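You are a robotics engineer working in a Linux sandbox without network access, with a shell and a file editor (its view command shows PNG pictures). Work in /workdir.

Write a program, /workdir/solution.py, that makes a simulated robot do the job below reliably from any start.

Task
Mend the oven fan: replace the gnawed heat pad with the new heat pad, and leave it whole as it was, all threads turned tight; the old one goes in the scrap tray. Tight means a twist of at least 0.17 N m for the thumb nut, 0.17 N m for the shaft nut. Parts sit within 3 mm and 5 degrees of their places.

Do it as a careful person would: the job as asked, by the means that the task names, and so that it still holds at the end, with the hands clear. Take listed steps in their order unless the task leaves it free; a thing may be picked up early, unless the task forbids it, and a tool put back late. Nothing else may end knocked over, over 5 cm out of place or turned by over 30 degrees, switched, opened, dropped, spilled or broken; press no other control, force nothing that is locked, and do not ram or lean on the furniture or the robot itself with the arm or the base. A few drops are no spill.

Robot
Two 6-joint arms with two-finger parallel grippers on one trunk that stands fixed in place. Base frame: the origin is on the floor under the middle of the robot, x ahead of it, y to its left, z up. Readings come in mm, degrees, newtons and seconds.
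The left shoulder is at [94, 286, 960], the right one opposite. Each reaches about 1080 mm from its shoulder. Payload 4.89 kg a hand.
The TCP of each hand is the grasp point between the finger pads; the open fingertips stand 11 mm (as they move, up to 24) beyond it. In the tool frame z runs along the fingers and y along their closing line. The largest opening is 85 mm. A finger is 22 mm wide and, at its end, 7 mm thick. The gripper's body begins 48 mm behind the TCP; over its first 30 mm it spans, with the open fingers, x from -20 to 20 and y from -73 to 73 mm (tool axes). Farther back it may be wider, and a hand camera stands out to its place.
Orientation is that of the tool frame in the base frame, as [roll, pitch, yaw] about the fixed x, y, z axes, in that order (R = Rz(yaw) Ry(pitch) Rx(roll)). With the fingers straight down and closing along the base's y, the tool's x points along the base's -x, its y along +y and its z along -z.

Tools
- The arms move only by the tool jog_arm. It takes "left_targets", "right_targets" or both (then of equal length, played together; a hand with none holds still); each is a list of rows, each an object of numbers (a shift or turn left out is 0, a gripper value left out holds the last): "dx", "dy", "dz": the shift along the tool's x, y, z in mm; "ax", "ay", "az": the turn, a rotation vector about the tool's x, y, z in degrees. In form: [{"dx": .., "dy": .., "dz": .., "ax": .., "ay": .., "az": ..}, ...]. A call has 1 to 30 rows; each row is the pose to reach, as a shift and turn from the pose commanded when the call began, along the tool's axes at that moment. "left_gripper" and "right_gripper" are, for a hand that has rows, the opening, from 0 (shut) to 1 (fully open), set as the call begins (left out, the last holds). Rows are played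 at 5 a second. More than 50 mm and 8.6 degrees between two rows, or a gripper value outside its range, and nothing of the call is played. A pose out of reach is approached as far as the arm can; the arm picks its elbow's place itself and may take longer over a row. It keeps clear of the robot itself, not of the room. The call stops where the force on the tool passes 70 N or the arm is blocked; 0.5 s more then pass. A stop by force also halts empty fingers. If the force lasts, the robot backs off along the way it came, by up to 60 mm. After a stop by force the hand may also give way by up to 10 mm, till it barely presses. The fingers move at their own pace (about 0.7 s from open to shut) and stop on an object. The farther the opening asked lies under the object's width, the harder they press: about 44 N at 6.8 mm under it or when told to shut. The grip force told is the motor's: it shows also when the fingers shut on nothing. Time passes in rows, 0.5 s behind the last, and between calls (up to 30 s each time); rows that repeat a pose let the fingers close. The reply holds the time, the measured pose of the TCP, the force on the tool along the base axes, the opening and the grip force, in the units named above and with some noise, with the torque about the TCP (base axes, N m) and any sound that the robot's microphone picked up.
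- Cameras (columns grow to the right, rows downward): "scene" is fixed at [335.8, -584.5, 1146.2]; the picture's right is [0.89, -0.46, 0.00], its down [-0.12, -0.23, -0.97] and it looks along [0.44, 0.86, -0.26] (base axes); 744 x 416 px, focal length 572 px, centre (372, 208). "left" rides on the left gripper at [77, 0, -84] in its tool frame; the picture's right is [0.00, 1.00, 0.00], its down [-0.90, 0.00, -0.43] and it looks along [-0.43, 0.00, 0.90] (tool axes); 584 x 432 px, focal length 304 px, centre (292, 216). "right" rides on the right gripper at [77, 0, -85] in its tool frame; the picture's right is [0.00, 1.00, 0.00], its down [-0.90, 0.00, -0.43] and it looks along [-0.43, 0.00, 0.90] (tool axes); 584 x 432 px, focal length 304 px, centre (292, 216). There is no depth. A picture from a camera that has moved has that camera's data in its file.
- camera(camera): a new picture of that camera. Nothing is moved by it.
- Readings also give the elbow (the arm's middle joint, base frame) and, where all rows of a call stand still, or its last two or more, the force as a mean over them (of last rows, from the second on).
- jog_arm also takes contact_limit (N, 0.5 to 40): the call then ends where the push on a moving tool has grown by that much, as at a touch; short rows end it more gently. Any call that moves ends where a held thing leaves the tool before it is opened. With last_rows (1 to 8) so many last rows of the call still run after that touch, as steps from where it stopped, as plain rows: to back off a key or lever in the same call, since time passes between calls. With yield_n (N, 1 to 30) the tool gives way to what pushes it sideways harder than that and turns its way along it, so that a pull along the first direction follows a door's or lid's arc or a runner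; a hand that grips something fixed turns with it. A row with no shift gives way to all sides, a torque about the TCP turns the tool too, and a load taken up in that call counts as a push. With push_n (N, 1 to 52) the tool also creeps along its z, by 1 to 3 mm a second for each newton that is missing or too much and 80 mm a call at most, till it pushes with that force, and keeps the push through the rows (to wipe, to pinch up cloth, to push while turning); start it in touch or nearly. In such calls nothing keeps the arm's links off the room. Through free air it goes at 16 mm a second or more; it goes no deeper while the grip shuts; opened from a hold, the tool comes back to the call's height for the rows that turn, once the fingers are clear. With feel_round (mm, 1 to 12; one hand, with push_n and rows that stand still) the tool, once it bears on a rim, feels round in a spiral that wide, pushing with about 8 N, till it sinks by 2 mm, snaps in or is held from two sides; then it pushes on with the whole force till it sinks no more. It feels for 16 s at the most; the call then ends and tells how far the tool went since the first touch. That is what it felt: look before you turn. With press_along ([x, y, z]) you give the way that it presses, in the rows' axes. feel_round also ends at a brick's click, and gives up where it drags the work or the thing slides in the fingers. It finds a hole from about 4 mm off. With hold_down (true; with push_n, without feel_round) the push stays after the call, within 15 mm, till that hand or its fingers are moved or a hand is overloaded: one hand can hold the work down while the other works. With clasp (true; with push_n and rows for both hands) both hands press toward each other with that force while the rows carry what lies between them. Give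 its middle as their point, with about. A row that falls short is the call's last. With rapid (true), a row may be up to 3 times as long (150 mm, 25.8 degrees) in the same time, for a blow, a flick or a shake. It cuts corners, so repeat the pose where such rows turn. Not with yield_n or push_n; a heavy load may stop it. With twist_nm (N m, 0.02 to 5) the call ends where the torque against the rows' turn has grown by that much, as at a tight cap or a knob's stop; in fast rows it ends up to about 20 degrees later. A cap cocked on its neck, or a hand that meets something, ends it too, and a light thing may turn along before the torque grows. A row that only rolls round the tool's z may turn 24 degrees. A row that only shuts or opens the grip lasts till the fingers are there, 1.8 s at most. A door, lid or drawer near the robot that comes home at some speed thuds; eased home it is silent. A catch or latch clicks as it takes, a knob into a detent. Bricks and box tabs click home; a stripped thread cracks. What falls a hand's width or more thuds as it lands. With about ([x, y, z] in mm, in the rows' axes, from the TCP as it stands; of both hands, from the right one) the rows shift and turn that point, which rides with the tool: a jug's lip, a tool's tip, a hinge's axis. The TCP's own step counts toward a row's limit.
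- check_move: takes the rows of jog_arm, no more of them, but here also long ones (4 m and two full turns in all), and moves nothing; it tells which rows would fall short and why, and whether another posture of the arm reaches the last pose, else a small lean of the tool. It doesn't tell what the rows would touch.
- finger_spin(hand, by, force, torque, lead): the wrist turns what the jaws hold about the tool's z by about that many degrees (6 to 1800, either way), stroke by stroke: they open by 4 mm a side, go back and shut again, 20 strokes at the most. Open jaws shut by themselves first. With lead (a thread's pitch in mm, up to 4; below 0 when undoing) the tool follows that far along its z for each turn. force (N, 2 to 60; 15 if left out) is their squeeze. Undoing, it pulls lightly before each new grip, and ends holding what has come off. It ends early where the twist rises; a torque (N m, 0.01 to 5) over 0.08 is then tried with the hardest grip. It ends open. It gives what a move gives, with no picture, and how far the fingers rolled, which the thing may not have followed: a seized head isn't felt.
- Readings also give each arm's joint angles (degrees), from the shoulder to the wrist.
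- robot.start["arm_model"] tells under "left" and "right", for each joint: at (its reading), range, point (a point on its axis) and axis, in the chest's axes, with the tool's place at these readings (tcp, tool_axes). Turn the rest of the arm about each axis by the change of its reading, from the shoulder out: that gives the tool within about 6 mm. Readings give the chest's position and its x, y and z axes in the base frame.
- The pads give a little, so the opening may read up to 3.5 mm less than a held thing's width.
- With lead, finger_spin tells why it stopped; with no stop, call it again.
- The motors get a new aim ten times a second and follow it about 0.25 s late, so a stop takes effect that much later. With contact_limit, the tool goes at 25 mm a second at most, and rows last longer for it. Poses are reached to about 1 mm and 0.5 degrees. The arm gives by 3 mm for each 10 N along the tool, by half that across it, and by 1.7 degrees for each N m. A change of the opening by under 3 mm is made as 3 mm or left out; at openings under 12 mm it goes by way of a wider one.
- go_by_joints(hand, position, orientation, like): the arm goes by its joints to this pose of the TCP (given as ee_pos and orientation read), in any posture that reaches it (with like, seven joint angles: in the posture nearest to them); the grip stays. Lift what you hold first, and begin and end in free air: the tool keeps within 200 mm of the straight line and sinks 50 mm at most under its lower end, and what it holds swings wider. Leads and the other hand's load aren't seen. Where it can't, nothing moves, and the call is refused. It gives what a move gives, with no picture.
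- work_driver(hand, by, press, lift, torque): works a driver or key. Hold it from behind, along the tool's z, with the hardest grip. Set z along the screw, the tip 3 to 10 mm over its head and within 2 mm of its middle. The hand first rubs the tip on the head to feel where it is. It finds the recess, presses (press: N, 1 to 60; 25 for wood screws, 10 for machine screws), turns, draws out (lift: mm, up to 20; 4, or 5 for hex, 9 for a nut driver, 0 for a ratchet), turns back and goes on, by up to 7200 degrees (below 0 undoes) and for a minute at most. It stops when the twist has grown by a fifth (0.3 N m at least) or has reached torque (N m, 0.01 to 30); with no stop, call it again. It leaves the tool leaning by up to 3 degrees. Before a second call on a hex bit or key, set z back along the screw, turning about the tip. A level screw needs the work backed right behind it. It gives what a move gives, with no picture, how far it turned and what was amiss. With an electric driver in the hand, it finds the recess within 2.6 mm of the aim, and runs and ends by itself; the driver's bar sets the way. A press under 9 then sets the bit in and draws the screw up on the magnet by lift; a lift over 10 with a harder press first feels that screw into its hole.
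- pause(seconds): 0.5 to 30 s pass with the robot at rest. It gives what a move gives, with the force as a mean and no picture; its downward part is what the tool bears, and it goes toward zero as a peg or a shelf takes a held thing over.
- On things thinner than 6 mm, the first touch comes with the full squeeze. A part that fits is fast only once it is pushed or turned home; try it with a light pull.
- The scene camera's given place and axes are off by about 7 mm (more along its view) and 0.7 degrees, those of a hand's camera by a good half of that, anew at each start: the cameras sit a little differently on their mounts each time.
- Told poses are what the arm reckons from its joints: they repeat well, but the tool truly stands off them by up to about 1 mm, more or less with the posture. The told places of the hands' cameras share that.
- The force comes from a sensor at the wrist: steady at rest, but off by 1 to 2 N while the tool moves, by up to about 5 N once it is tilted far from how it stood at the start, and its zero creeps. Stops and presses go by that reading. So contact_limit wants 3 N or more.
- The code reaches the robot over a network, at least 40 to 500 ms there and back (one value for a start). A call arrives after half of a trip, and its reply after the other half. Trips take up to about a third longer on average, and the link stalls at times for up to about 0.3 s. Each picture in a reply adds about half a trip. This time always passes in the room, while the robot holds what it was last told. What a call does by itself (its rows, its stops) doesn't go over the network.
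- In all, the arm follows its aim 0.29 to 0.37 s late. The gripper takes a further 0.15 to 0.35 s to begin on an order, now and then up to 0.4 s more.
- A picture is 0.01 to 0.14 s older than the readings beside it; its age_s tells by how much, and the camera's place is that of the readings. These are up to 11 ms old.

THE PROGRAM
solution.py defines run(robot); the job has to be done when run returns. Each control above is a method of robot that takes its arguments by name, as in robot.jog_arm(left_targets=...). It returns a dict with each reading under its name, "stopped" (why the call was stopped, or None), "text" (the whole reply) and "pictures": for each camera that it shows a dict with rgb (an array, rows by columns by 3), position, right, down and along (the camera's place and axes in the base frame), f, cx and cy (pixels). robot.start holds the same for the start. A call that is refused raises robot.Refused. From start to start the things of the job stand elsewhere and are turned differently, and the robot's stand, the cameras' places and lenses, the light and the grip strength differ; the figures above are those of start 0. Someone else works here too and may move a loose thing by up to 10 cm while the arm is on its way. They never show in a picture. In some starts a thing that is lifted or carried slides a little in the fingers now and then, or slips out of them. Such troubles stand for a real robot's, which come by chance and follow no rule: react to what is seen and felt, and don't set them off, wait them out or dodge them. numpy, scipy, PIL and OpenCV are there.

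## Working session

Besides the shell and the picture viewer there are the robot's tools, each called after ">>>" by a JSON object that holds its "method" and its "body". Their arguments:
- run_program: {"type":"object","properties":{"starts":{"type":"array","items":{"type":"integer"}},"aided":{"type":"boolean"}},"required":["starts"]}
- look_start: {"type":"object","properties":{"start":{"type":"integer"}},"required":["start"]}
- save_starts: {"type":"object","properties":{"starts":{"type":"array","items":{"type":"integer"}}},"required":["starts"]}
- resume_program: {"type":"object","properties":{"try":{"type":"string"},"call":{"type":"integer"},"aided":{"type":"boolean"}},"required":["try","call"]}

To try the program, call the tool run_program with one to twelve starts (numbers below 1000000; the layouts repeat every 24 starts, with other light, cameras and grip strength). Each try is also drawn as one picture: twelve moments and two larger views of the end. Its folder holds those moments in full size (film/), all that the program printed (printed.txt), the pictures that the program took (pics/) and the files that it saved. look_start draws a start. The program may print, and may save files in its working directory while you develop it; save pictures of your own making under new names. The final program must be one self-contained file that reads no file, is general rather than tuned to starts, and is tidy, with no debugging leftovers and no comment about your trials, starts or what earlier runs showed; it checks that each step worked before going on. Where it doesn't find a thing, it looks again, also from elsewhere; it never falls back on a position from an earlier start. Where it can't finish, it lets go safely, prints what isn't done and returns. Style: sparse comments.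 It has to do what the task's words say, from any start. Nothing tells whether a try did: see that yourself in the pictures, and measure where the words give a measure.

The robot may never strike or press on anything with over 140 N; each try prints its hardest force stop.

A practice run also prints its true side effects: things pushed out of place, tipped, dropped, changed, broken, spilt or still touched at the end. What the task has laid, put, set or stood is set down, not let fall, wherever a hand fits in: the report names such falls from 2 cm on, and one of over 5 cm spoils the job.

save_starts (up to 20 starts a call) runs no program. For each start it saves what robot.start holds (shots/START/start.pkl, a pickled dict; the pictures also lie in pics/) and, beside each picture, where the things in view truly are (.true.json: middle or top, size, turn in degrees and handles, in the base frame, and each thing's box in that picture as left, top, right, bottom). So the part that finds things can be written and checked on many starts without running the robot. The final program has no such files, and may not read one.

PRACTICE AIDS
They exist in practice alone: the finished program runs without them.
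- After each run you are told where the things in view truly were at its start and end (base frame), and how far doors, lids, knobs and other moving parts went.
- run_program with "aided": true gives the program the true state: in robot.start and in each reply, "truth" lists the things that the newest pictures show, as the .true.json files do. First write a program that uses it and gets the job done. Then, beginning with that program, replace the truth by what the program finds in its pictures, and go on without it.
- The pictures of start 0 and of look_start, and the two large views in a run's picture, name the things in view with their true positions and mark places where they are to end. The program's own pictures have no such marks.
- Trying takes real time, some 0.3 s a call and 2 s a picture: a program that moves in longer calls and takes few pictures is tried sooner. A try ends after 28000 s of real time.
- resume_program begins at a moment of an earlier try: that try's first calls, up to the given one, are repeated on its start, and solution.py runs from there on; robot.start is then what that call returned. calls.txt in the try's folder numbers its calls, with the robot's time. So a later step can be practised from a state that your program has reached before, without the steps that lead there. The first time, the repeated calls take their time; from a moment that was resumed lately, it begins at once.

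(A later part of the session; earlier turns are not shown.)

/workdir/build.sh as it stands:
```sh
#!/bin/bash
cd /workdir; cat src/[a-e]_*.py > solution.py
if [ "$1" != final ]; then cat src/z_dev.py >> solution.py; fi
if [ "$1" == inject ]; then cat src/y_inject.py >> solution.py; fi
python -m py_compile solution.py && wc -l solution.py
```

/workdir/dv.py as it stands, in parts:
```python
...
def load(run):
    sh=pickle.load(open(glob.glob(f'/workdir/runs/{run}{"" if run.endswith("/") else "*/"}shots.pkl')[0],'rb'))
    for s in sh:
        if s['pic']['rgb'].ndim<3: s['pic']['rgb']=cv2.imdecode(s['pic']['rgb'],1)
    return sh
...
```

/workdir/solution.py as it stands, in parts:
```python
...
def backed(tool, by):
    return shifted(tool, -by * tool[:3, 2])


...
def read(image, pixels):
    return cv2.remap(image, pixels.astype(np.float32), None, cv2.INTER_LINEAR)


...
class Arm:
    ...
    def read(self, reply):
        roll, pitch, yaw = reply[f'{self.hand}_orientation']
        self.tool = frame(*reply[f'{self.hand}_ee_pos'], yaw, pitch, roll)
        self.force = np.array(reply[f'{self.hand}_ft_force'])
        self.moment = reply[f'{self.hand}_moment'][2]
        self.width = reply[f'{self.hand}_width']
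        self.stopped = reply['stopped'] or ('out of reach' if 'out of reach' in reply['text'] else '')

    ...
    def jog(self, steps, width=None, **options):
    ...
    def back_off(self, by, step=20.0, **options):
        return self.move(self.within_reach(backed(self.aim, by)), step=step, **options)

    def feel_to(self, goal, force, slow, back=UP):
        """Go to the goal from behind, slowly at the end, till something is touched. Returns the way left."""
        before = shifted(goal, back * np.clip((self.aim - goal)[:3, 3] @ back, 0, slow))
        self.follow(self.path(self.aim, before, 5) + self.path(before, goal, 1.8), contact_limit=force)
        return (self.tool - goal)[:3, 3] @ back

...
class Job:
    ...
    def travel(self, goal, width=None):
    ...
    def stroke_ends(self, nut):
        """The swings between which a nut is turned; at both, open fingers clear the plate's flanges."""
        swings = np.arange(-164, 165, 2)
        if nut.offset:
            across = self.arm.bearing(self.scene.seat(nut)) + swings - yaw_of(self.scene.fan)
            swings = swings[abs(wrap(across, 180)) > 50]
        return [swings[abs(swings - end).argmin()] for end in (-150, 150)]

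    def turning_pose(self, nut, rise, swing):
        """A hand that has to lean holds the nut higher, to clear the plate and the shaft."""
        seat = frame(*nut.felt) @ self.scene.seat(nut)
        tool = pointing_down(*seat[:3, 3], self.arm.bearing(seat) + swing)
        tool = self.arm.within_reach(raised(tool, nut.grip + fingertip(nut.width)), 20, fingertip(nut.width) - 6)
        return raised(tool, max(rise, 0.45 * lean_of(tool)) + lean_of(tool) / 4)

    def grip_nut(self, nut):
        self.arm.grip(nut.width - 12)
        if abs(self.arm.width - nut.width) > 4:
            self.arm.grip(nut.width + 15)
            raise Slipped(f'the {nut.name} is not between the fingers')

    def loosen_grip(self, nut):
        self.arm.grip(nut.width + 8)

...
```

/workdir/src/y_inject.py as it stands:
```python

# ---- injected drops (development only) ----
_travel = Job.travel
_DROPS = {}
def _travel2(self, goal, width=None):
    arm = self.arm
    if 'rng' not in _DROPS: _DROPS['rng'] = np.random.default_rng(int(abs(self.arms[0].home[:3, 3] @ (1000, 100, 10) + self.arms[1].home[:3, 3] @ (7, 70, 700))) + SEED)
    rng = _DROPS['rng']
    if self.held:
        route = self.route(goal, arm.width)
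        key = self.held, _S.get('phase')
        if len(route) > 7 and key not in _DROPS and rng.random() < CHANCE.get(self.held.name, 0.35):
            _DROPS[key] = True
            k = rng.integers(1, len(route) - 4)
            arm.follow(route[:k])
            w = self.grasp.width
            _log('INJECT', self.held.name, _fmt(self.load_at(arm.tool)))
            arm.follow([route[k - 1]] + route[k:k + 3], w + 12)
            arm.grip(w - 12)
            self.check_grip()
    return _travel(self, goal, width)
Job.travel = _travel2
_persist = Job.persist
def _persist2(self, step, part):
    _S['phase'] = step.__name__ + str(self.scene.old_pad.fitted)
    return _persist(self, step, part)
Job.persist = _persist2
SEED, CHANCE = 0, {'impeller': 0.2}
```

```bash
cd /workdir && cp -r src src_bak_ctx6 && ./build.sh final && awk 'length>120{print FILENAME": "FNR": "length}' solution.py; python -m pyflakes solution.py 2>&1 | head; python - <<'EOF'
import ast,re
s=open('/workdir/solution.py').read(); t=ast.parse(s)
names=[n.name for n in ast.walk(t) if isinstance(n,(ast.FunctionDef,ast.ClassDef))]
names+=[x.id for n in t.body if isinstance(n,ast.Assign) for tg in n.targets for x in ast.walk(tg) if isinstance(x,ast.Name)]
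names+=[(a.asname or a.name).split('.')[0] for n in t.body if isinstance(n,(ast.Import,ast.ImportFrom)) for a in n.names]
names+=re.findall(r'self\.(\w+) *[,=]',s)
print('unused:',sorted({n for n in names if len(re.findall(r'\b'+n+r'\b',s))<2}))
EOF
grep -n 'open(\|truth\|pickle\|print(' solution.py; grep -n '#' solution.py
```

```text
1760 solution.py
python3.13: No module named pyflakes
unused: ['run']
1754:        print(f'Stopped: {reason}. Not done: {"; ".join(name for name, _ in steps)}.')
1758:        print(f'The hand could not be cleared: {reason}.')
1760:        print('The heat pad is replaced and the fan is whole again.')
28:# Geometry
225:# The hand
283:    tool: np.ndarray                # in the part's frame
286:    lined_up: np.ndarray = None     # the same, once a part pinched askew has swung into line
289:# The parts, each with its origin in the middle of its underside
320:# Bounds on log(G/R), log(G/B) and log brightness, all taken relative to the bench top.
333:# How far a fit may shift a shape along, and turn it about, three level axes.
345:    period: float           # its symmetry about the upright; 0 if it is round
346:    width: float = 0.0      # where it is gripped
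347:    grip: float = 0.0       # height of the fingertips over its underside
348:    offset: float = 0.0     # its seat along the bracket,
349:    level: float = 0.0      # and over the bench
352:    felt: tuple = (0, 0)    # how far its pin is felt to stand from where it is seen
417:# Vision
737:# The arm
818:        # Rows count from the commanded pose. It is followed here, and corrected by the readings after free moves.
893:# What is known of the bench and the things on it
1084:# The job
1094:        self.held = None        # the part in the hand,
1095:        self.grasp = None       # and how it is held
1097:    # Moving about
1189:    # Seeing
1307:    # Holding
1358:    # Picking up
1478:    # Setting down
1551:        # From right above, the part would hide the tray.
1585:    # Threads
1674:    # Steps
```

>>> {"method": "run_program", "body": {"starts": [100,101,102,103,104,105,106,107,108,109,110,123]}}

```text
start 100: the program ran to its end; ended at 1008 s after 458 calls; force stops 0; side effects: none; picture: runs/037_start100/film.png
truly, at the start (base frame, mm): new heat pad middle [682.0, 175.0, 746.0], turned 84.0 degrees; clamp plate middle [818.0, 347.0, 831.0], turned -90.0 degrees; fan impeller middle [818.0, 347.0, 859.0], turned -90.0 degrees; thumb nut middle [818.0, 399.0, 833.0], turned -90.0 degrees; thumb nut middle [818.0, 295.0, 833.0], turned -90.0 degrees; shaft nut middle [818.0, 347.0, 877.0], turned -90.0 degrees; gnawed heat pad middle [818.0, 347.0, 816.0], turned -90.0 degrees; scrap tray top [855.0, 86.0, 744.0], turned -117.0 degrees
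truly, at the end (base frame, mm): new heat pad middle [819.0, 347.0, 816.0], turned 90.0 degrees; clamp plate middle [818.0, 347.0, 831.0], turned -90.0 degrees; fan impeller middle [818.0, 347.0, 859.0], turned -90.0 degrees; thumb nut middle [818.0, 295.0, 833.0], turned 133.0 degrees; shaft nut middle [818.0, 347.0, 877.0], turned 116.0 degrees; gnawed heat pad middle [853.0, 86.0, 750.0], turned -117.0 degrees; scrap tray top [855.0, 86.0, 744.0], turned -117.0 degrees; scrap tray middle [855.0, 86.0, 752.0], turned -117.0 degrees
The heat pad is replaced and the fan is whole again.

start 101: the program ran to its end; ended at 1023 s after 469 calls; force stops 0; side effects: none; picture: runs/037_start101/film.png
truly, at the start (base frame, mm): new heat pad middle [709.0, 42.0, 746.0], turned 53.0 degrees; clamp plate middle [818.0, 347.0, 831.0], turned -90.0 degrees; fan impeller middle [818.0, 347.0, 859.0], turned -90.0 degrees; thumb nut middle [818.0, 399.0, 833.0], turned -90.0 degrees; thumb nut middle [818.0, 295.0, 833.0], turned -90.0 degrees; shaft nut middle [818.0, 347.0, 877.0], turned -90.0 degrees; gnawed heat pad middle [818.0, 347.0, 816.0], turned -90.0 degrees; scrap tray top [854.0, 130.0, 744.0], turned -85.0 degrees
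truly, at the end (base frame, mm): new heat pad middle [819.0, 347.0, 816.0], turned 90.0 degrees; clamp plate middle [819.0, 347.0, 831.0], turned -90.0 degrees; fan impeller middle [818.0, 347.0, 859.0], turned -90.0 degrees; thumb nut middle [818.0, 295.0, 833.0], turned 60.0 degrees; shaft nut middle [818.0, 347.0, 877.0], turned 127.0 degrees; gnawed heat pad middle [853.0, 131.0, 750.0], turned -85.0 degrees; scrap tray top [854.0, 130.0, 744.0], turned -85.0 degrees; scrap tray middle [854.0, 130.0, 752.0], turned -85.0 degrees
The heat pad is replaced and the fan is whole again.

start 102: the program ran to its end; ended at 1307 s after 543 calls; force stops 0; side effects: none; picture: runs/037_start102/film.png
truly, at the start (base frame, mm): new heat pad middle [727.0, -41.0, 746.0], turned 40.0 degrees; clamp plate middle [818.0, 247.0, 831.0], turned -90.0 degrees; fan impeller middle [818.0, 247.0, 859.0], turned -90.0 degrees; thumb nut middle [818.0, 195.0, 833.0], turned -90.0 degrees; shaft nut middle [818.0, 247.0, 877.0], turned -90.0 degrees; gnawed heat pad middle [818.0, 247.0, 816.0], turned -90.0 degrees; scrap tray top [912.0, 83.0, 744.0], turned -98.0 degrees
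truly, at the end (base frame, mm): new heat pad middle [818.0, 247.0, 816.0], turned 90.0 degrees; clamp plate middle [819.0, 247.0, 831.0], turned -90.0 degrees; fan impeller middle [818.0, 247.0, 859.0], turned -90.0 degrees; thumb nut middle [818.0, 195.0, 833.0], turned 127.0 degrees; shaft nut middle [818.0, 247.0, 877.0], turned 150.0 degrees; gnawed heat pad middle [909.0, 84.0, 750.0], turned -98.0 degrees; scrap tray top [912.0, 83.0, 744.0], turned -98.0 degrees; scrap tray middle [912.0, 83.0, 752.0], turned -98.0 degrees
The heat pad is replaced and the fan is whole again.

start 103: the program ran to its end; ended at 942 s after 458 calls; force stops 0; side effects: none; picture: runs/037_start103/film.png
truly, at the start (base frame, mm): new heat pad middle [768.0, 264.0, 746.0], turned -77.0 degrees; clamp plate middle [868.0, 347.0, 831.0], turned -90.0 degrees; fan impeller middle [868.0, 347.0, 859.0], turned -90.0 degrees; thumb nut middle [868.0, 399.0, 833.0], turned -90.0 degrees; thumb nut middle [868.0, 295.0, 833.0], turned -90.0 degrees; shaft nut middle [868.0, 347.0, 877.0], turned -90.0 degrees; gnawed heat pad middle [868.0, 347.0, 816.0], turned -90.0 degrees; scrap tray top [955.0, 92.0, 744.0], turned -96.0 degrees
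truly, at the end (base frame, mm): new heat pad middle [868.0, 346.0, 816.0], turned -90.0 degrees; clamp plate middle [868.0, 347.0, 831.0], turned -90.0 degrees; fan impeller middle [869.0, 347.0, 859.0], turned -90.0 degrees; thumb nut middle [868.0, 295.0, 833.0], turned 163.0 degrees; shaft nut middle [868.0, 347.0, 877.0], turned 113.0 degrees; gnawed heat pad middle [954.0, 100.0, 750.0], turned -96.0 degrees
The heat pad is replaced and the fan is whole again.

start 104: the program ran to its end; ended at 1148 s after 486 calls; force stops 0; side effects: none; picture: runs/037_start104/film.png
truly, at the start (base frame, mm): new heat pad middle [710.0, -12.0, 746.0], turned -46.0 degrees; clamp plate middle [818.0, 297.0, 831.0], turned -90.0 degrees; fan impeller middle [818.0, 297.0, 859.0], turned -90.0 degrees; thumb nut middle [818.0, 349.0, 833.0], turned -90.0 degrees; shaft nut middle [818.0, 297.0, 877.0], turned -90.0 degrees; gnawed heat pad middle [818.0, 297.0, 816.0], turned -90.0 degrees; scrap tray top [887.0, 20.0, 744.0], turned -111.0 degrees
truly, at the end (base frame, mm): new heat pad middle [819.0, 297.0, 816.0], turned -90.0 degrees; clamp plate middle [818.0, 296.0, 831.0], turned -90.0 degrees; fan impeller middle [818.0, 296.0, 859.0], turned -90.0 degrees; shaft nut middle [818.0, 297.0, 877.0], turned 107.0 degrees; gnawed heat pad middle [884.0, 21.0, 750.0], turned -111.0 degrees; scrap tray top [887.0, 20.0, 744.0], turned -111.0 degrees
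The heat pad is replaced and the fan is whole again.

start 105: the program ran to its end; ended at 1056 s after 462 calls; force stops 0; side effects: none; picture: runs/037_start105/film.png
truly, at the start (base frame, mm): new heat pad middle [800.0, 72.0, 746.0], turned 68.0 degrees; clamp plate middle [918.0, 347.0, 831.0], turned -90.0 degrees; fan impeller middle [918.0, 347.0, 859.0], turned -90.0 degrees; thumb nut middle [918.0, 399.0, 833.0], turned -90.0 degrees; thumb nut middle [918.0, 295.0, 833.0], turned -90.0 degrees; shaft nut middle [918.0, 347.0, 877.0], turned -90.0 degrees; gnawed heat pad middle [918.0, 347.0, 816.0], turned -90.0 degrees; scrap tray top [930.0, 76.0, 744.0], turned -93.0 degrees
truly, at the end (base frame, mm): new heat pad middle [919.0, 347.0, 816.0], turned 90.0 degrees; clamp plate middle [919.0, 347.0, 831.0], turned -90.0 degrees; fan impeller middle [918.0, 347.0, 859.0], turned -90.0 degrees; thumb nut middle [918.0, 295.0, 833.0], turned 87.0 degrees; shaft nut middle [918.0, 347.0, 877.0], turned 114.0 degrees; gnawed heat pad middle [928.0, 84.0, 750.0], turned -92.0 degrees; scrap tray top [930.0, 76.0, 744.0], turned -93.0 degrees; scrap tray middle [930.0, 76.0, 752.0], turned -93.0 degrees
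The heat pad is replaced and the fan is whole again.

start 106: the program ran to its end; ended at 1173 s after 513 calls; force stops 0; side effects: none; picture: runs/037_start106/film.png
truly, at the start (base frame, mm): new heat pad middle [930.0, 418.0, 746.0], turned -80.0 degrees; clamp plate middle [868.0, 297.0, 831.0], turned -90.0 degrees; fan impeller middle [868.0, 297.0, 859.0], turned -90.0 degrees; thumb nut middle [868.0, 349.0, 833.0], turned -90.0 degrees; thumb nut middle [868.0, 245.0, 833.0], turned -90.0 degrees; shaft nut middle [868.0, 297.0, 877.0], turned -90.0 degrees; gnawed heat pad middle [868.0, 297.0, 816.0], turned -90.0 degrees; scrap tray top [814.0, 84.0, 744.0], turned -152.0 degrees
truly, at the end (base frame, mm): new heat pad middle [868.0, 297.0, 816.0], turned -90.0 degrees; clamp plate middle [868.0, 297.0, 831.0], turned -90.0 degrees; fan impeller middle [868.0, 297.0, 859.0], turned -90.0 degrees; thumb nut middle [868.0, 245.0, 833.0], turned 78.0 degrees; shaft nut middle [868.0, 297.0, 877.0], turned 119.0 degrees; gnawed heat pad middle [813.0, 86.0, 750.0], turned -152.0 degrees; scrap tray top [814.0, 84.0, 744.0], turned -152.0 degrees; scrap tray middle [814.0, 84.0, 752.0], turned -152.0 degrees
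The heat pad is replaced and the fan is whole again.

start 107: the program ran to its end; ended at 1038 s after 466 calls; force stops 0; side effects: none; picture: runs/037_start107/film.png
truly, at the start (base frame, mm): new heat pad middle [708.0, 194.0, 746.0], turned -65.0 degrees; clamp plate middle [818.0, 247.0, 831.0], turned -90.0 degrees; fan impeller middle [818.0, 247.0, 859.0], turned -90.0 degrees; thumb nut middle [818.0, 299.0, 833.0], turned -90.0 degrees; thumb nut middle [818.0, 195.0, 833.0], turned -90.0 degrees; shaft nut middle [818.0, 247.0, 877.0], turned -90.0 degrees; gnawed heat pad middle [818.0, 247.0, 816.0], turned -90.0 degrees; scrap tray top [827.0, -45.0, 744.0], turned -86.0 degrees
truly, at the end (base frame, mm): new heat pad middle [818.0, 247.0, 816.0], turned -90.0 degrees; clamp plate middle [819.0, 248.0, 831.0], turned -90.0 degrees; fan impeller middle [818.0, 247.0, 859.0], turned -90.0 degrees; thumb nut middle [818.0, 195.0, 833.0], turned 109.0 degrees; shaft nut middle [818.0, 247.0, 877.0], turned 119.0 degrees; gnawed heat pad middle [825.0, -46.0, 750.0], turned -86.0 degrees
The heat pad is replaced and the fan is whole again.

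start 108: the program ran to its end; ended at 1326 s after 521 calls; force stops 0; side effects: none; picture: runs/037_start108/film.png
truly, at the start (base frame, mm): new heat pad middle [753.0, -7.0, 746.0], turned -68.0 degrees; clamp plate middle [868.0, 297.0, 831.0], turned -90.0 degrees; fan impeller middle [868.0, 297.0, 859.0], turned -90.0 degrees; thumb nut middle [868.0, 245.0, 833.0], turned -90.0 degrees; shaft nut middle [868.0, 297.0, 877.0], turned -90.0 degrees; gnawed heat pad middle [868.0, 297.0, 816.0], turned -90.0 degrees; scrap tray top [929.0, 14.0, 744.0], turned -107.0 degrees
truly, at the end (base frame, mm): new heat pad middle [868.0, 296.0, 816.0], turned -90.0 degrees; clamp plate middle [868.0, 297.0, 831.0], turned 90.0 degrees; fan impeller middle [868.0, 297.0, 859.0], turned -90.0 degrees; thumb nut middle [868.0, 245.0, 833.0], turned 130.0 degrees; shaft nut middle [868.0, 297.0, 877.0], turned 107.0 degrees; gnawed heat pad middle [928.0, 21.0, 750.0], turned -107.0 degrees
The heat pad is replaced and the fan is whole again.

start 109: the program ran to its end; ended at 1141 s after 511 calls; force stops 0; side effects: none; picture: runs/037_start109/film.png
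truly, at the start (base frame, mm): new heat pad middle [756.0, 203.0, 746.0], turned 3.0 degrees; clamp plate middle [868.0, 297.0, 831.0], turned -90.0 degrees; fan impeller middle [868.0, 297.0, 859.0], turned -90.0 degrees; thumb nut middle [868.0, 245.0, 833.0], turned -90.0 degrees; shaft nut middle [868.0, 297.0, 877.0], turned -90.0 degrees; gnawed heat pad middle [868.0, 297.0, 816.0], turned -90.0 degrees; scrap tray top [782.0, 49.0, 744.0], turned -16.0 degrees; scrap tray middle [782.0, 49.0, 752.0], turned -16.0 degrees
truly, at the end (base frame, mm): new heat pad middle [868.0, 297.0, 816.0], turned 90.0 degrees; clamp plate middle [869.0, 297.0, 831.0], turned -90.0 degrees; fan impeller middle [868.0, 297.0, 859.0], turned -90.0 degrees; thumb nut middle [868.0, 245.0, 833.0], turned 75.0 degrees; shaft nut middle [868.0, 297.0, 877.0], turned 98.0 degrees; gnawed heat pad middle [782.0, 49.0, 750.0], turned 164.0 degrees; scrap tray top [782.0, 49.0, 744.0], turned -16.0 degrees; scrap tray middle [782.0, 49.0, 752.0], turned -16.0 degrees
The heat pad is replaced and the fan is whole again.

start 110: the program ran to its end; ended at 1058 s after 459 calls; force stops 0; side effects: none; picture: runs/037_start110/film.png
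truly, at the start (base frame, mm): new heat pad middle [748.0, 146.0, 746.0], turned 94.0 degrees; clamp plate middle [818.0, 297.0, 831.0], turned -90.0 degrees; fan impeller middle [818.0, 297.0, 859.0], turned -90.0 degrees; thumb nut middle [818.0, 245.0, 833.0], turned -90.0 degrees; shaft nut middle [818.0, 297.0, 877.0], turned -90.0 degrees; gnawed heat pad middle [818.0, 297.0, 816.0], turned -90.0 degrees; scrap tray top [871.0, 67.0, 744.0], turned -90.0 degrees
truly, at the end (base frame, mm): new heat pad middle [818.0, 296.0, 816.0], turned 90.0 degrees; clamp plate middle [818.0, 297.0, 831.0], turned -90.0 degrees; fan impeller middle [819.0, 297.0, 859.0], turned -90.0 degrees; thumb nut middle [818.0, 245.0, 833.0], turned 29.0 degrees; shaft nut middle [818.0, 297.0, 877.0], turned 134.0 degrees; gnawed heat pad middle [869.0, 67.0, 750.0], turned -90.0 degrees; scrap tray top [871.0, 67.0, 744.0], turned -90.0 degrees; scrap tray middle [871.0, 67.0, 752.0], turned -90.0 degrees
The heat pad is replaced and the fan is whole again.

start 123: the program ran to its end; ended at 1927 s after 855 calls; force stops 0; side effects: none; picture: runs/037_start123/film.png
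truly, at the start (base frame, mm): new heat pad middle [769.0, -121.0, 746.0], turned 39.0 degrees; clamp plate middle [894.0, -121.0, 831.0], turned -135.0 degrees; fan impeller middle [894.0, -121.0, 859.0], turned -135.0 degrees; thumb nut middle [858.0, -158.0, 833.0], turned -135.0 degrees; shaft nut middle [894.0, -121.0, 877.0], turned -135.0 degrees; gnawed heat pad middle [894.0, -121.0, 816.0], turned -135.0 degrees; scrap tray top [827.0, -271.0, 744.0], turned -163.0 degrees
truly, at the end (base frame, mm): new heat pad middle [894.0, -121.0, 816.0], turned 45.0 degrees; clamp plate middle [894.0, -121.0, 831.0], turned -135.0 degrees; fan impeller middle [894.0, -121.0, 859.0], turned 135.0 degrees; thumb nut middle [858.0, -158.0, 833.0], turned 58.0 degrees; shaft nut middle [894.0, -121.0, 877.0], turned 71.0 degrees; gnawed heat pad middle [825.0, -259.0, 750.0], turned -166.0 degrees; scrap tray top [827.0, -274.0, 744.0], turned -164.0 degrees; scrap tray middle [827.0, -274.0, 752.0], turned -164.0 degrees
The heat pad is replaced and the fan is whole again.
```

```bash
cd /workdir; ls runs/037_start123 runs/037_start123/film; ls runs/037_start123/pics | wc -l; ls runs/037_start123/pics | head -5; head -5 runs/037_start123/calls.txt; cat > endpics.py <<'EOF'
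import sys,glob,cv2,numpy as np
ims=[]
for run in sorted(glob.glob(f'/workdir/runs/{sys.argv[1]}_*')):
    p=sorted(glob.glob(run+'/pics/*.png')+glob.glob(run+'/pics/*.jpg'),key=lambda f:int(f.split('/')[-1].split('_')[0]))[int(sys.argv[2])]
    im=cv2.imread(p); im=cv2.resize(im,None,fx=.8,fy=.8); cv2.putText(im,run.split('_')[-1],(5,18),0,.6,(0,255,255),2); ims.append(im)
while len(ims)%4: ims.append(ims[0]*0)
cv2.imwrite('/workdir/m.png',np.vstack([np.hstack(ims[i:i+4]) for i in range(0,len(ims),4)]))
EOF
python endpics.py 037 -1
```

```text
runs/037_start123:
calls.txt
film
film.png
pics
printed.txt
solution.py

runs/037_start123/film:
00_0s.png
01_57s.png
02_94s.png
03_159s.png
04_283s.png
05_415s.png
06_639s.png
07_833s.png
08_1074s.png
09_1345s.png
10_1574s.png
11_1927s.png
384
000_left.json
000_left.png
000_right.json
000_right.png
000_scene.json
1 1.3 s jog_arm
2 1.5 s camera
3 6.1 s jog_arm
4 8.6 s jog_arm
5 8.8 s camera
```

View /workdir/m.png

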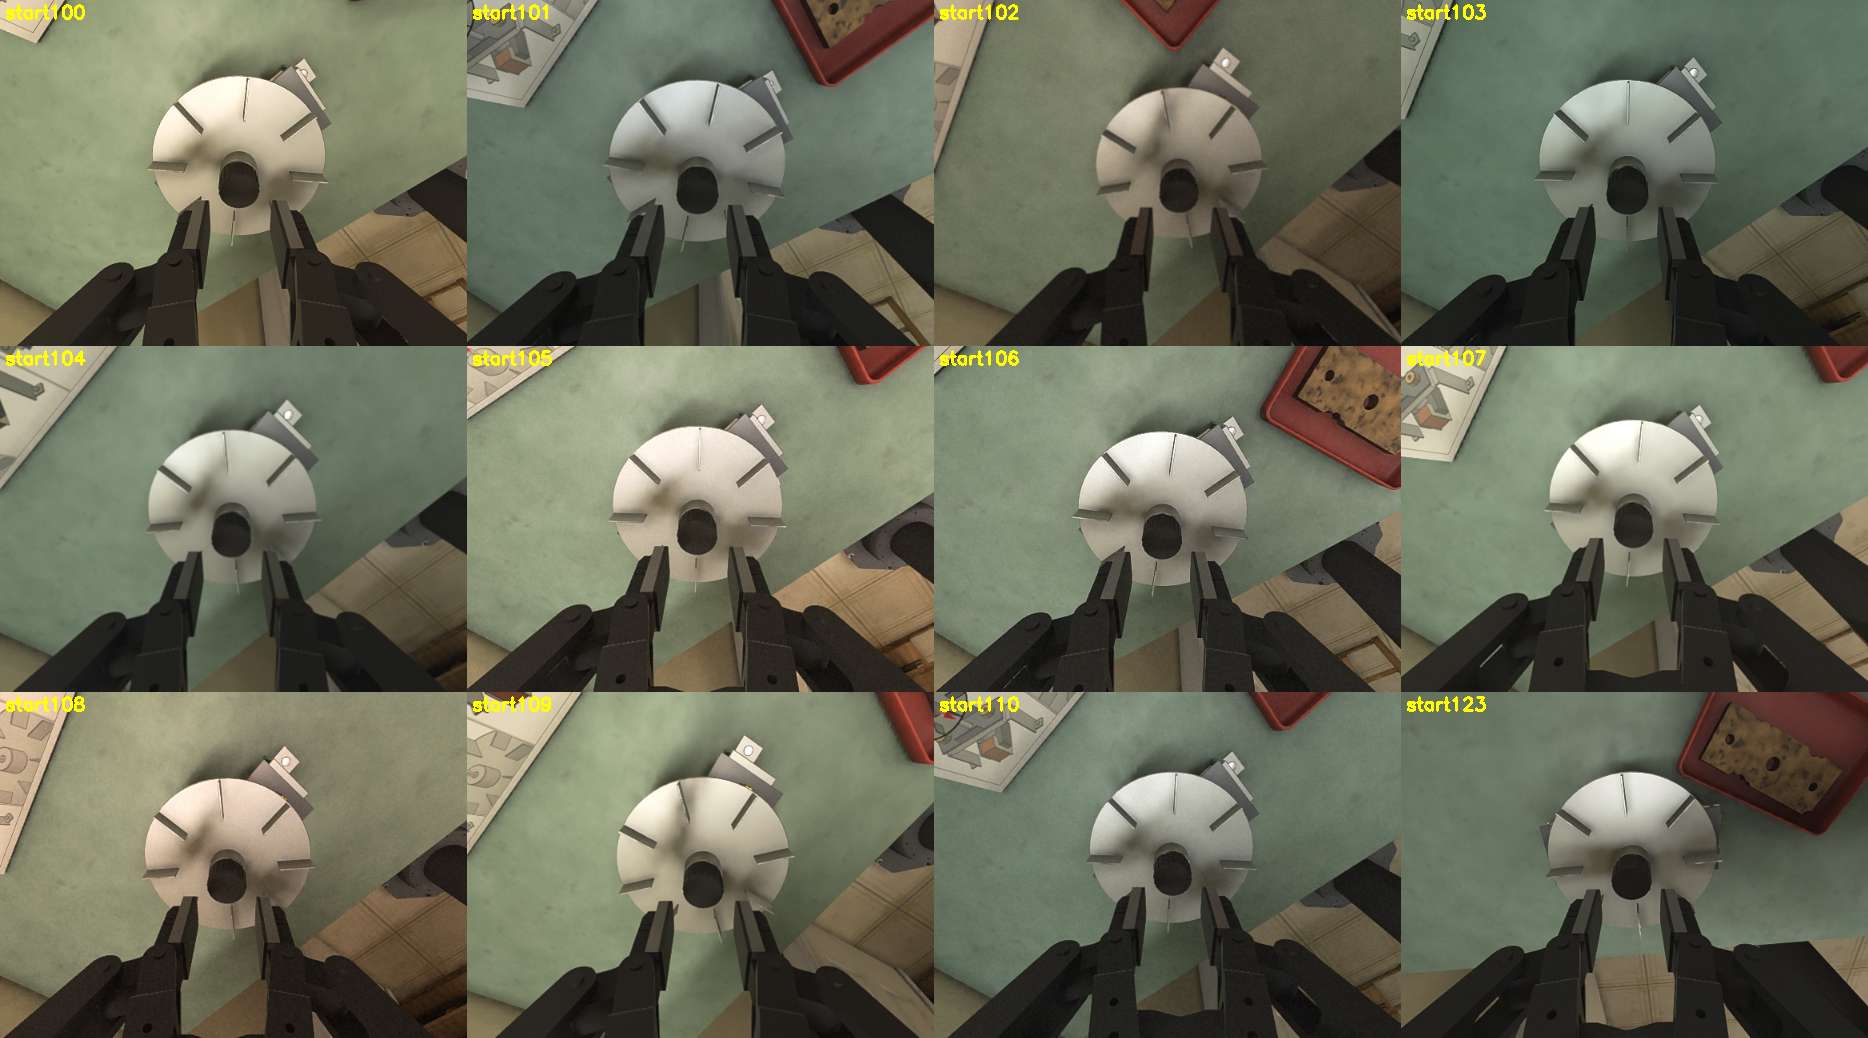

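View /workdir/runs/037_start123/film.png

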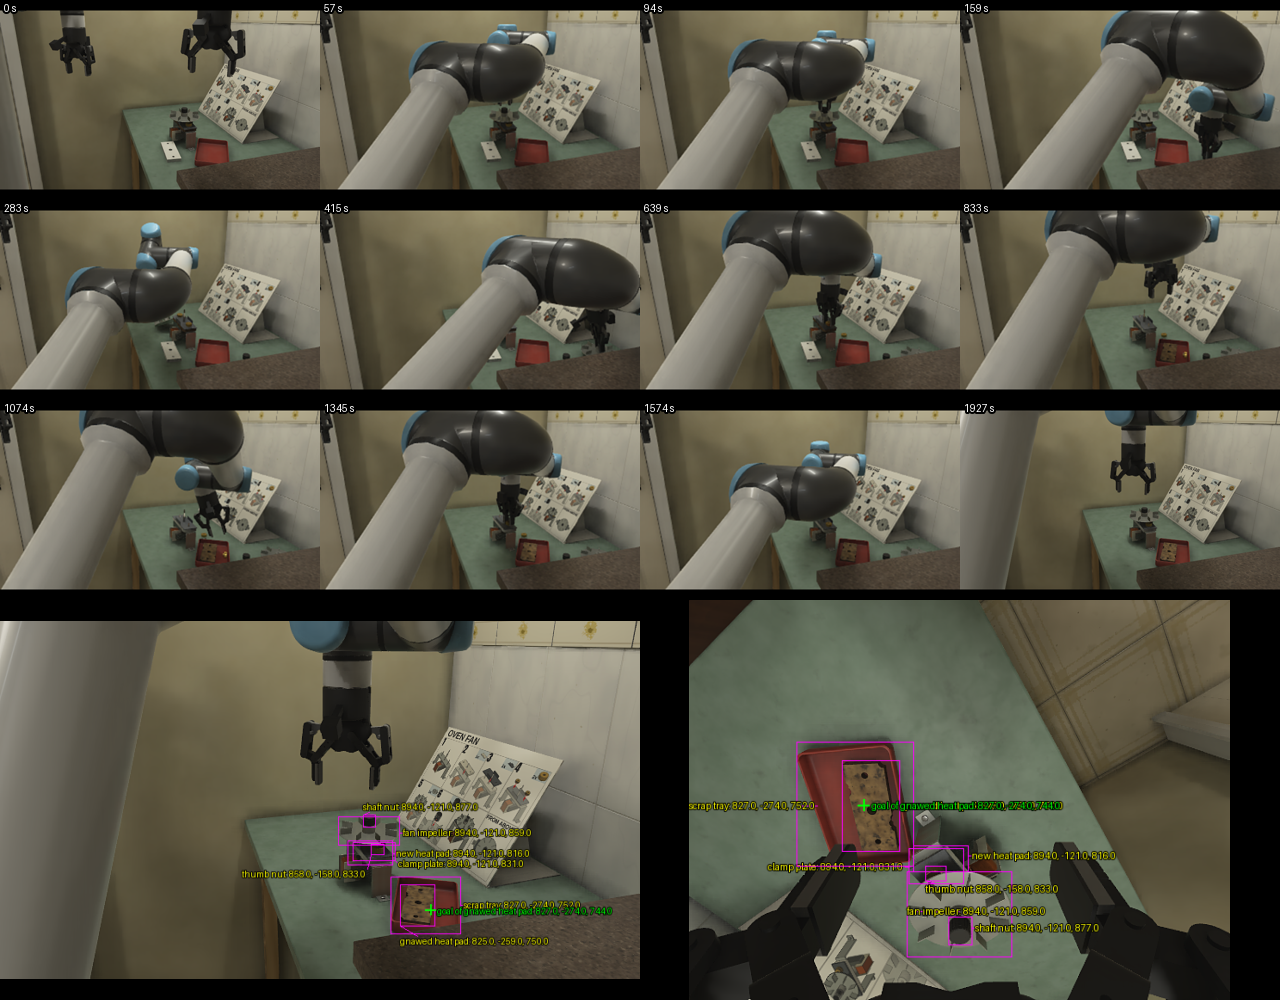

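```bash
cd /workdir && cp solution.py final_v1.py && grep -n 'seat_error\|refit impeller\|tighten.*->' runs/036_start37/log.txt | cut -c1-140; python - <<'EOF'
import pickle
sh=pickle.load(open('/workdir/runs/036_start37/shots.pkl','rb'))
print([(i,s['tag']) for i,s in enumerate(sh)][-32:])
EOF
```

```text
145:  812.1 #304    seat_error new pad -> (0.31 0.30 0.26) T[868.0, 297.0, 816.0] y90.0 t0 z[810.0, 823.0]
158:  847.2 #319    seat_error clamp plate -> (0.95 0.06 0.20) T[869.0, 297.0, 831.0] y-90.0 t0 z[823.0, 839.0]
190: 1080.0 #407      tighten thumb nut-52 -> True felt [-0.09  0.65]
191: 1081.7 #409    seat_error thumb nut-52 -> (0.41 0.22 0.00) T[929.0, 384.0, 747.0] y133.0 t0 z[740.0, 754.0] T[868.0, 245.0, 833.0] y71.
207: 1240.4 #471      tighten thumb nut+52 -> True felt [0.41 0.86]
208: 1242.0 #473    seat_error thumb nut+52 -> (0.22 0.13 0.00) T[868.0, 349.0, 833.0] y163.0 t0 z[826.0, 840.0] T[868.0, 245.0, 833.0] y71.
209: 1242.0 #473  refit impeller
221: 1274.8 #488    seat_error impeller -> (0.66 0.05 0.32) T[868.0, 297.0, 859.0] y-90.0 t0 z[850.0, 868.0]
253: 1490.2 #574      tighten shaft nut -> True felt [0.12 0.73]
254: 1491.9 #576    seat_error shaft nut -> (0.26 1.14 0.00) T[868.0, 297.0, 877.0] y117.0 t0 z[868.0, 887.0]
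[(98, '#356'), (99, '#359'), (100, '#409'), (101, '#412'), (102, '#414'), (103, '#416'), (104, '#418'), (105, '#421'), (106, '#473'), (107, '#475'), (108, '#477'), (109, '#479'), (110, '#481'), (111, '#484'), (112, '#488'), (113, '#490'), (114, '#492'), (115, '#494'), (116, '#496'), (117, '#503'), (118, '#505'), (119, '#507'), (120, '#509'), (121, '#511'), (122, '#513'), (123, '#515'), (124, '#517'), (125, '#519'), (126, '#521'), (127, '#523'), (128, '#526'), (129, '#576')]
```

```bash
cd /workdir && cat > src/x_torque.py <<'EOF'

def _probe(self, nut):
    arm = self.arm
    tool = self.turning_pose(nut, 0, self.stroke_ends(nut)[0] + 20)
    self.travel(backed(tool, 26), nut.width + 10)
    arm.feel_to(tool, 5, 8, -tool[:3, 2])
    idle = arm.moment
    self.grip_nut(nut)
    seen = []
    for _ in range(22):
        arm.jog([(0, 0, 0, 0, 0, -1.5)] * 3)
        seen.append(round(arm.moment - idle, 2))
    print(nut.name, nut.offset, 'undoing twist:', seen)
    self.loosen_grip(nut)
    arm.back_off(35)
def _steps(self):
    _steps1(self)
    nuts = [self.scene.shaft_nut] if self.scene.impeller.fitted else self.scene.thumb_nuts
    return [('look', self.look)] + [('probe', partial(_probe, self, nut)) for nut in nuts]
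_steps1 = Job.steps
Job.steps = _steps
EOF
./build.sh && python mkresume.py 036_start37 107 7 0 0 && cat src/x_torque.py >> solution.py && python -m py_compile solution.py && echo ok
```

```text
1861 solution.py
ok
```

>>> {"method": "resume_program", "body": {"try": "036_start37", "call": 473, "aided": true}}

```text
start 37: the program ran to its end; ended at 1351 s after 59 calls; force stops 0; side effects: none; picture: runs/038_start37/film.png
truly, at the start (base frame, mm): new heat pad middle [756.0, 203.0, 746.0], turned 3.0 degrees; clamp plate middle [868.0, 297.0, 831.0], turned -90.0 degrees; fan impeller middle [868.0, 297.0, 859.0], turned -90.0 degrees; thumb nut middle [868.0, 349.0, 833.0], turned -90.0 degrees; thumb nut middle [868.0, 245.0, 833.0], turned -90.0 degrees; shaft nut middle [868.0, 297.0, 877.0], turned -90.0 degrees; gnawed heat pad middle [868.0, 297.0, 816.0], turned -90.0 degrees; scrap tray top [782.0, 49.0, 744.0], turned -16.0 degrees
truly, at the end (base frame, mm): new heat pad middle [868.0, 297.0, 816.0], turned 90.0 degrees; clamp plate middle [869.0, 297.0, 831.0], turned -90.0 degrees; fan impeller middle [778.0, 462.0, 749.0], turned -61.0 degrees; thumb nut middle [868.0, 349.0, 833.0], turned -161.0 degrees; thumb nut middle [868.0, 245.0, 833.0], turned 101.0 degrees; shaft nut middle [913.0, 461.0, 749.0], turned 119.0 degrees; gnawed heat pad middle [780.0, 50.0, 750.0], turned 164.0 degrees; scrap tray top [782.0, 49.0, 744.0], turned -16.0 degrees; scrap tray middle [782.0, 49.0, 752.0], turned -16.0 degrees
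thumb nut -52.0 undoing twist: [-0.07, -0.13, -0.26, -0.22, -0.24, -0.16, -0.19, -0.18, -0.15, -0.14, -0.16, -0.12, -0.06, -0.08, -0.08, -0.03, -0.02, 0.0, -0.01, 0.0, -0.01, 0.0]
thumb nut 52.0 undoing twist: [-0.23, -0.27, -0.25, -0.22, -0.23, -0.15, -0.17, -0.18, -0.11, -0.1, -0.1, -0.07, -0.03, -0.01, -0.03, -0.02, -0.01, -0.01, -0.02, 0.0, -0.03, -0.02]
The heat pad is replaced and the fan is whole again.
```

```bash
cd /workdir && ./build.sh && python mkresume.py 036_start37 129 7 0 0 && sed -i 's/nuts = \[self.scene.shaft_nut\] if self.scene.impeller.fitted else self.scene.thumb_nuts/nuts = [self.scene.shaft_nut]/' src/x_torque.py && cat src/x_torque.py >> solution.py && python -m py_compile solution.py && echo ok
```

```text
1861 solution.py
ok
```

>>> {"method": "resume_program", "body": {"try": "036_start37", "call": 576, "aided": true}}

```text
start 37: the program ran to its end; ended at 1513 s after 8 calls; force stops 0; side effects: none; picture: runs/039_start37/film.png
truly, at the start (base frame, mm): new heat pad middle [756.0, 203.0, 746.0], turned 3.0 degrees; clamp plate middle [868.0, 297.0, 831.0], turned -90.0 degrees; fan impeller middle [868.0, 297.0, 859.0], turned -90.0 degrees; thumb nut middle [868.0, 349.0, 833.0], turned -90.0 degrees; thumb nut middle [868.0, 245.0, 833.0], turned -90.0 degrees; shaft nut middle [868.0, 297.0, 877.0], turned -90.0 degrees; gnawed heat pad middle [868.0, 297.0, 816.0], turned -90.0 degrees; scrap tray top [782.0, 49.0, 744.0], turned -16.0 degrees
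truly, at the end (base frame, mm): new heat pad middle [868.0, 297.0, 816.0], turned 90.0 degrees; clamp plate middle [869.0, 297.0, 831.0], turned -90.0 degrees; fan impeller middle [868.0, 297.0, 859.0], turned -91.0 degrees; thumb nut middle [868.0, 349.0, 833.0], turned 163.0 degrees; thumb nut middle [868.0, 245.0, 833.0], turned 71.0 degrees; shaft nut middle [876.0, 269.0, 862.0], turned -114.0 degrees; gnawed heat pad middle [780.0, 50.0, 750.0], turned 164.0 degrees; scrap tray top [782.0, 49.0, 744.0], turned -16.0 degrees; scrap tray middle [782.0, 49.0, 752.0], turned -16.0 degrees
Stopped: the shaft nut is not between the fingers. Not done: probe.
```

```bash
cd /workdir && sed -n '221,256p' runs/036_start37/log.txt | grep -v carry | cut -c1-200; cat runs/039_start37/log.txt | cut -c1-200; cut -c1-220 runs/039_start37/moves.txt; ls runs/039_start37/pics | tail -8
```

```text
 1274.8 #488    seat_error impeller -> (0.66 0.05 0.32) T[868.0, 297.0, 859.0] y-90.0 t0 z[850.0, 868.0]
 1274.8 #488  refit shaft nut
 1274.8 #488    pick shaft nut <867.5 296.0 867.2 y89.9 t0.0>
 1274.8 #488      choose_grasp shaft nut <867.5 296.0 867.2 y89.9 t0.0> () -> <0.0 0.0 29.2 y180.0 t180.0> w24/39 
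 1279.3 #490      locate view113 shaft nut -> True <912.9 459.8 738.7 y120.2 t0.0> 1.02 T[913.0, 461.0, 749.0] y119.0 t0 z[740.0, 759.0]
 1283.6 #492      locate view114 shaft nut -> True <912.9 459.5 738.7 y120.2 t0.0> 0.98 T[913.0, 461.0, 749.0] y119.0 t0 z[740.0, 759.0]
 1287.4 #494      locate view115 shaft nut -> True <912.7 459.3 738.7 y120.2 t0.0> 0.87 T[913.0, 461.0, 749.0] y119.0 t0 z[740.0, 759.0]
 1289.9 #496      take shaft nut <912.4 459.5 738.7 y120.2 t0.0> 24 -> None [  -0.87   -0.93  -29.04   -0.47   -0.16 -180.  ] w24.8 T[913.0, 461.0, 750.0] y119.0 t0 z[740.0, 759.0]
 1292.7 #497    slip_over shaft nut
 1294.3 #498      INJECT shaft nut <912.2 459.4 770.3 y120.2 t0.0>
 1298.3 #500      release
 1300.1 #501    slip_over RAISED Slipped('the shaft nut slipped out of the fingers')
 1300.1 #501  refit RAISED Slipped('the shaft nut slipped out of the fingers')
 1300.1 #501  search shaft nut
 1314.8 #507    identify (view117 view118 view119) shaft nut <899.9 414.9 829.8 y120.2 t0.0> -> True <909.7 463.6 739.2 y120.2 t0.0> 1.07 alt 0.79/t47 T[910.0, 465.0, 749.0] y118.0 t0 z[740.0, 759.0]
 1338.2 #515    identify (view120 view121 view122 view123) shaft nut <909.7 463.6 739.2 y120.2 t0.0> -> True <909.7 463.6 739.2 y120.2 t0.0> 1.07 T[910.0, 465.0, 749.0] y118.0 t0 z[740.0, 759.0]
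 1338.2 #515  refit shaft nut
 1338.2 #515    pick shaft nut <867.5 296.0 867.2 y89.9 t0.0>
 1338.2 #515      choose_grasp shaft nut <867.5 296.0 867.2 y89.9 t0.0> () -> <-0.0 -0.0 29.2 y180.0 t180.0> w24/39 
 1348.1 #517      locate view124 shaft nut -> True <909.6 464.0 739.2 y120.2 t0.0> 1.02 T[910.0, 465.0, 749.0] y118.0 t0 z[740.0, 759.0]
 1352.3 #519      locate view125 shaft nut -> True <909.4 464.0 739.2 y120.2 t0.0> 0.98 T[910.0, 465.0, 749.0] y118.0 t0 z[740.0, 759.0]
 1356.1 #521      locate view126 shaft nut -> True <909.6 463.6 739.2 y120.2 t0.0> 0.91 T[910.0, 465.0, 749.0] y118.0 t0 z[740.0, 759.0]
 1358.6 #523      take shaft nut <908.7 463.1 739.2 y120.2 t0.0> 24 -> None [   0.63   -0.89  -28.84    0.16   -0.   -180.  ] w24.8 T[909.0, 464.0, 750.0] y118.0 t0 z[740.0, 759.0]
 1361.1 #524    slip_over shaft nut
 1365.2 #526      check_hold -> False [   0.63   -0.89  -28.84    0.16   -0.   -180.  ] <866.7 295.8 890.3 y119.7 t0.1> T[867.0, 297.0, 900.0] y117.0 t0 z[891.0, 910.0]
 1369.1 #527      release
 1370.8 #528    screw_down shaft nut
 1479.3 #568         >> stopped in row 7 (left hand): the torque grew by the amount asked; the commanded pose is now the measured one [868.2, 296.7, 896.9] [0.5, -1.4, -0.1] [0.07, -0.03, -0.24] 24.4
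 1483.5 #570        tighten shaft nut
 1490.2 #574      tighten shaft nut -> True felt [0.12 0.73]
 1491.9 #576    seat_error shaft nut -> (0.26 1.14 0.00) T[868.0, 297.0, 877.0] y117.0 t0 z[868.0, 887.0]
 1491.9 #576  withdraw
 1501.7 #579  cpu 155
 1503.7 #5    withdraw
 1512.4 #8    cpu 0
 1497.5 #2 jog_arm n=6 [ 0.09  0.23 19.89  0.34  0.12 27.49] {'left_gripper': 0.4} [867.4, 296.1, 922.4] [-179.8, 0.2, 50.5] [-0.4, -0.5, -0.2] [0.11, -0.06, 0.0] 34.6 
 1500.3 #3 jog_arm n=9 [ 0.04  0.07 26.03 -0.06  0.06 -0.06] {'contact_limit': 5} [867.4, 296.3, 895.5] [-179.8, 0.2, 50.5] [-0.3, -0.6, -0.5] [0.1, -0.04, 0.0] 34.6 
 1502.1 #4 jog_arm n=1 [0. 0. 0. 0. 0. 0.] {'left_gripper': 0.1411764705882353} [867.4, 296.3, 895.6] [-179.8, 0.2, 50.5] [-0.2, -0.4, -0.2] [0.08, -0.03, 0.0] 11.6 
 1503.7 #5 jog_arm n=1 [0. 0. 0. 0. 0. 0.] {'left_gripper': 0.4588235294117647} [867.4, 296.3, 895.6] [-179.8, 0.2, 50.5] [-0.1, -0.4, -0.2] [0.07, 0.0, 0.0] 38.9 
 1505.4 #6 jog_arm n=1 [0. 0. 0. 0. 0. 0.] {'left_gripper': 0.5517647058823529} [867.4, 296.3, 895.6] [-179.8, 0.2, 50.5] [-0.2, -0.4, -0.3] [0.07, -0.03, 0.0] 46.9 
 1506.8 #7 jog_arm n=2 [  0.   0. -40.  -0.   0.   0.] {} [867.5, 296.2, 935.7] [-179.8, 0.2, 50.5] [-0.2, 0.0, -0.7] [0.03, -0.04, 0.0] 46.9 
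 1512.4 #8 jog_arm n=19 [-129.07 -153.06  -82.7    -0.17   -0.06 -130.11] {'left_gripper': 1.0} [667.7, 293.1, 1018.6] [179.9, 0.3, -179.2] [-0.6, 0.0, -0.5] [0.04, -0.06, -0.01] 85.1 
637_left.json
637_left.png
638_left.json
638_left.png
```

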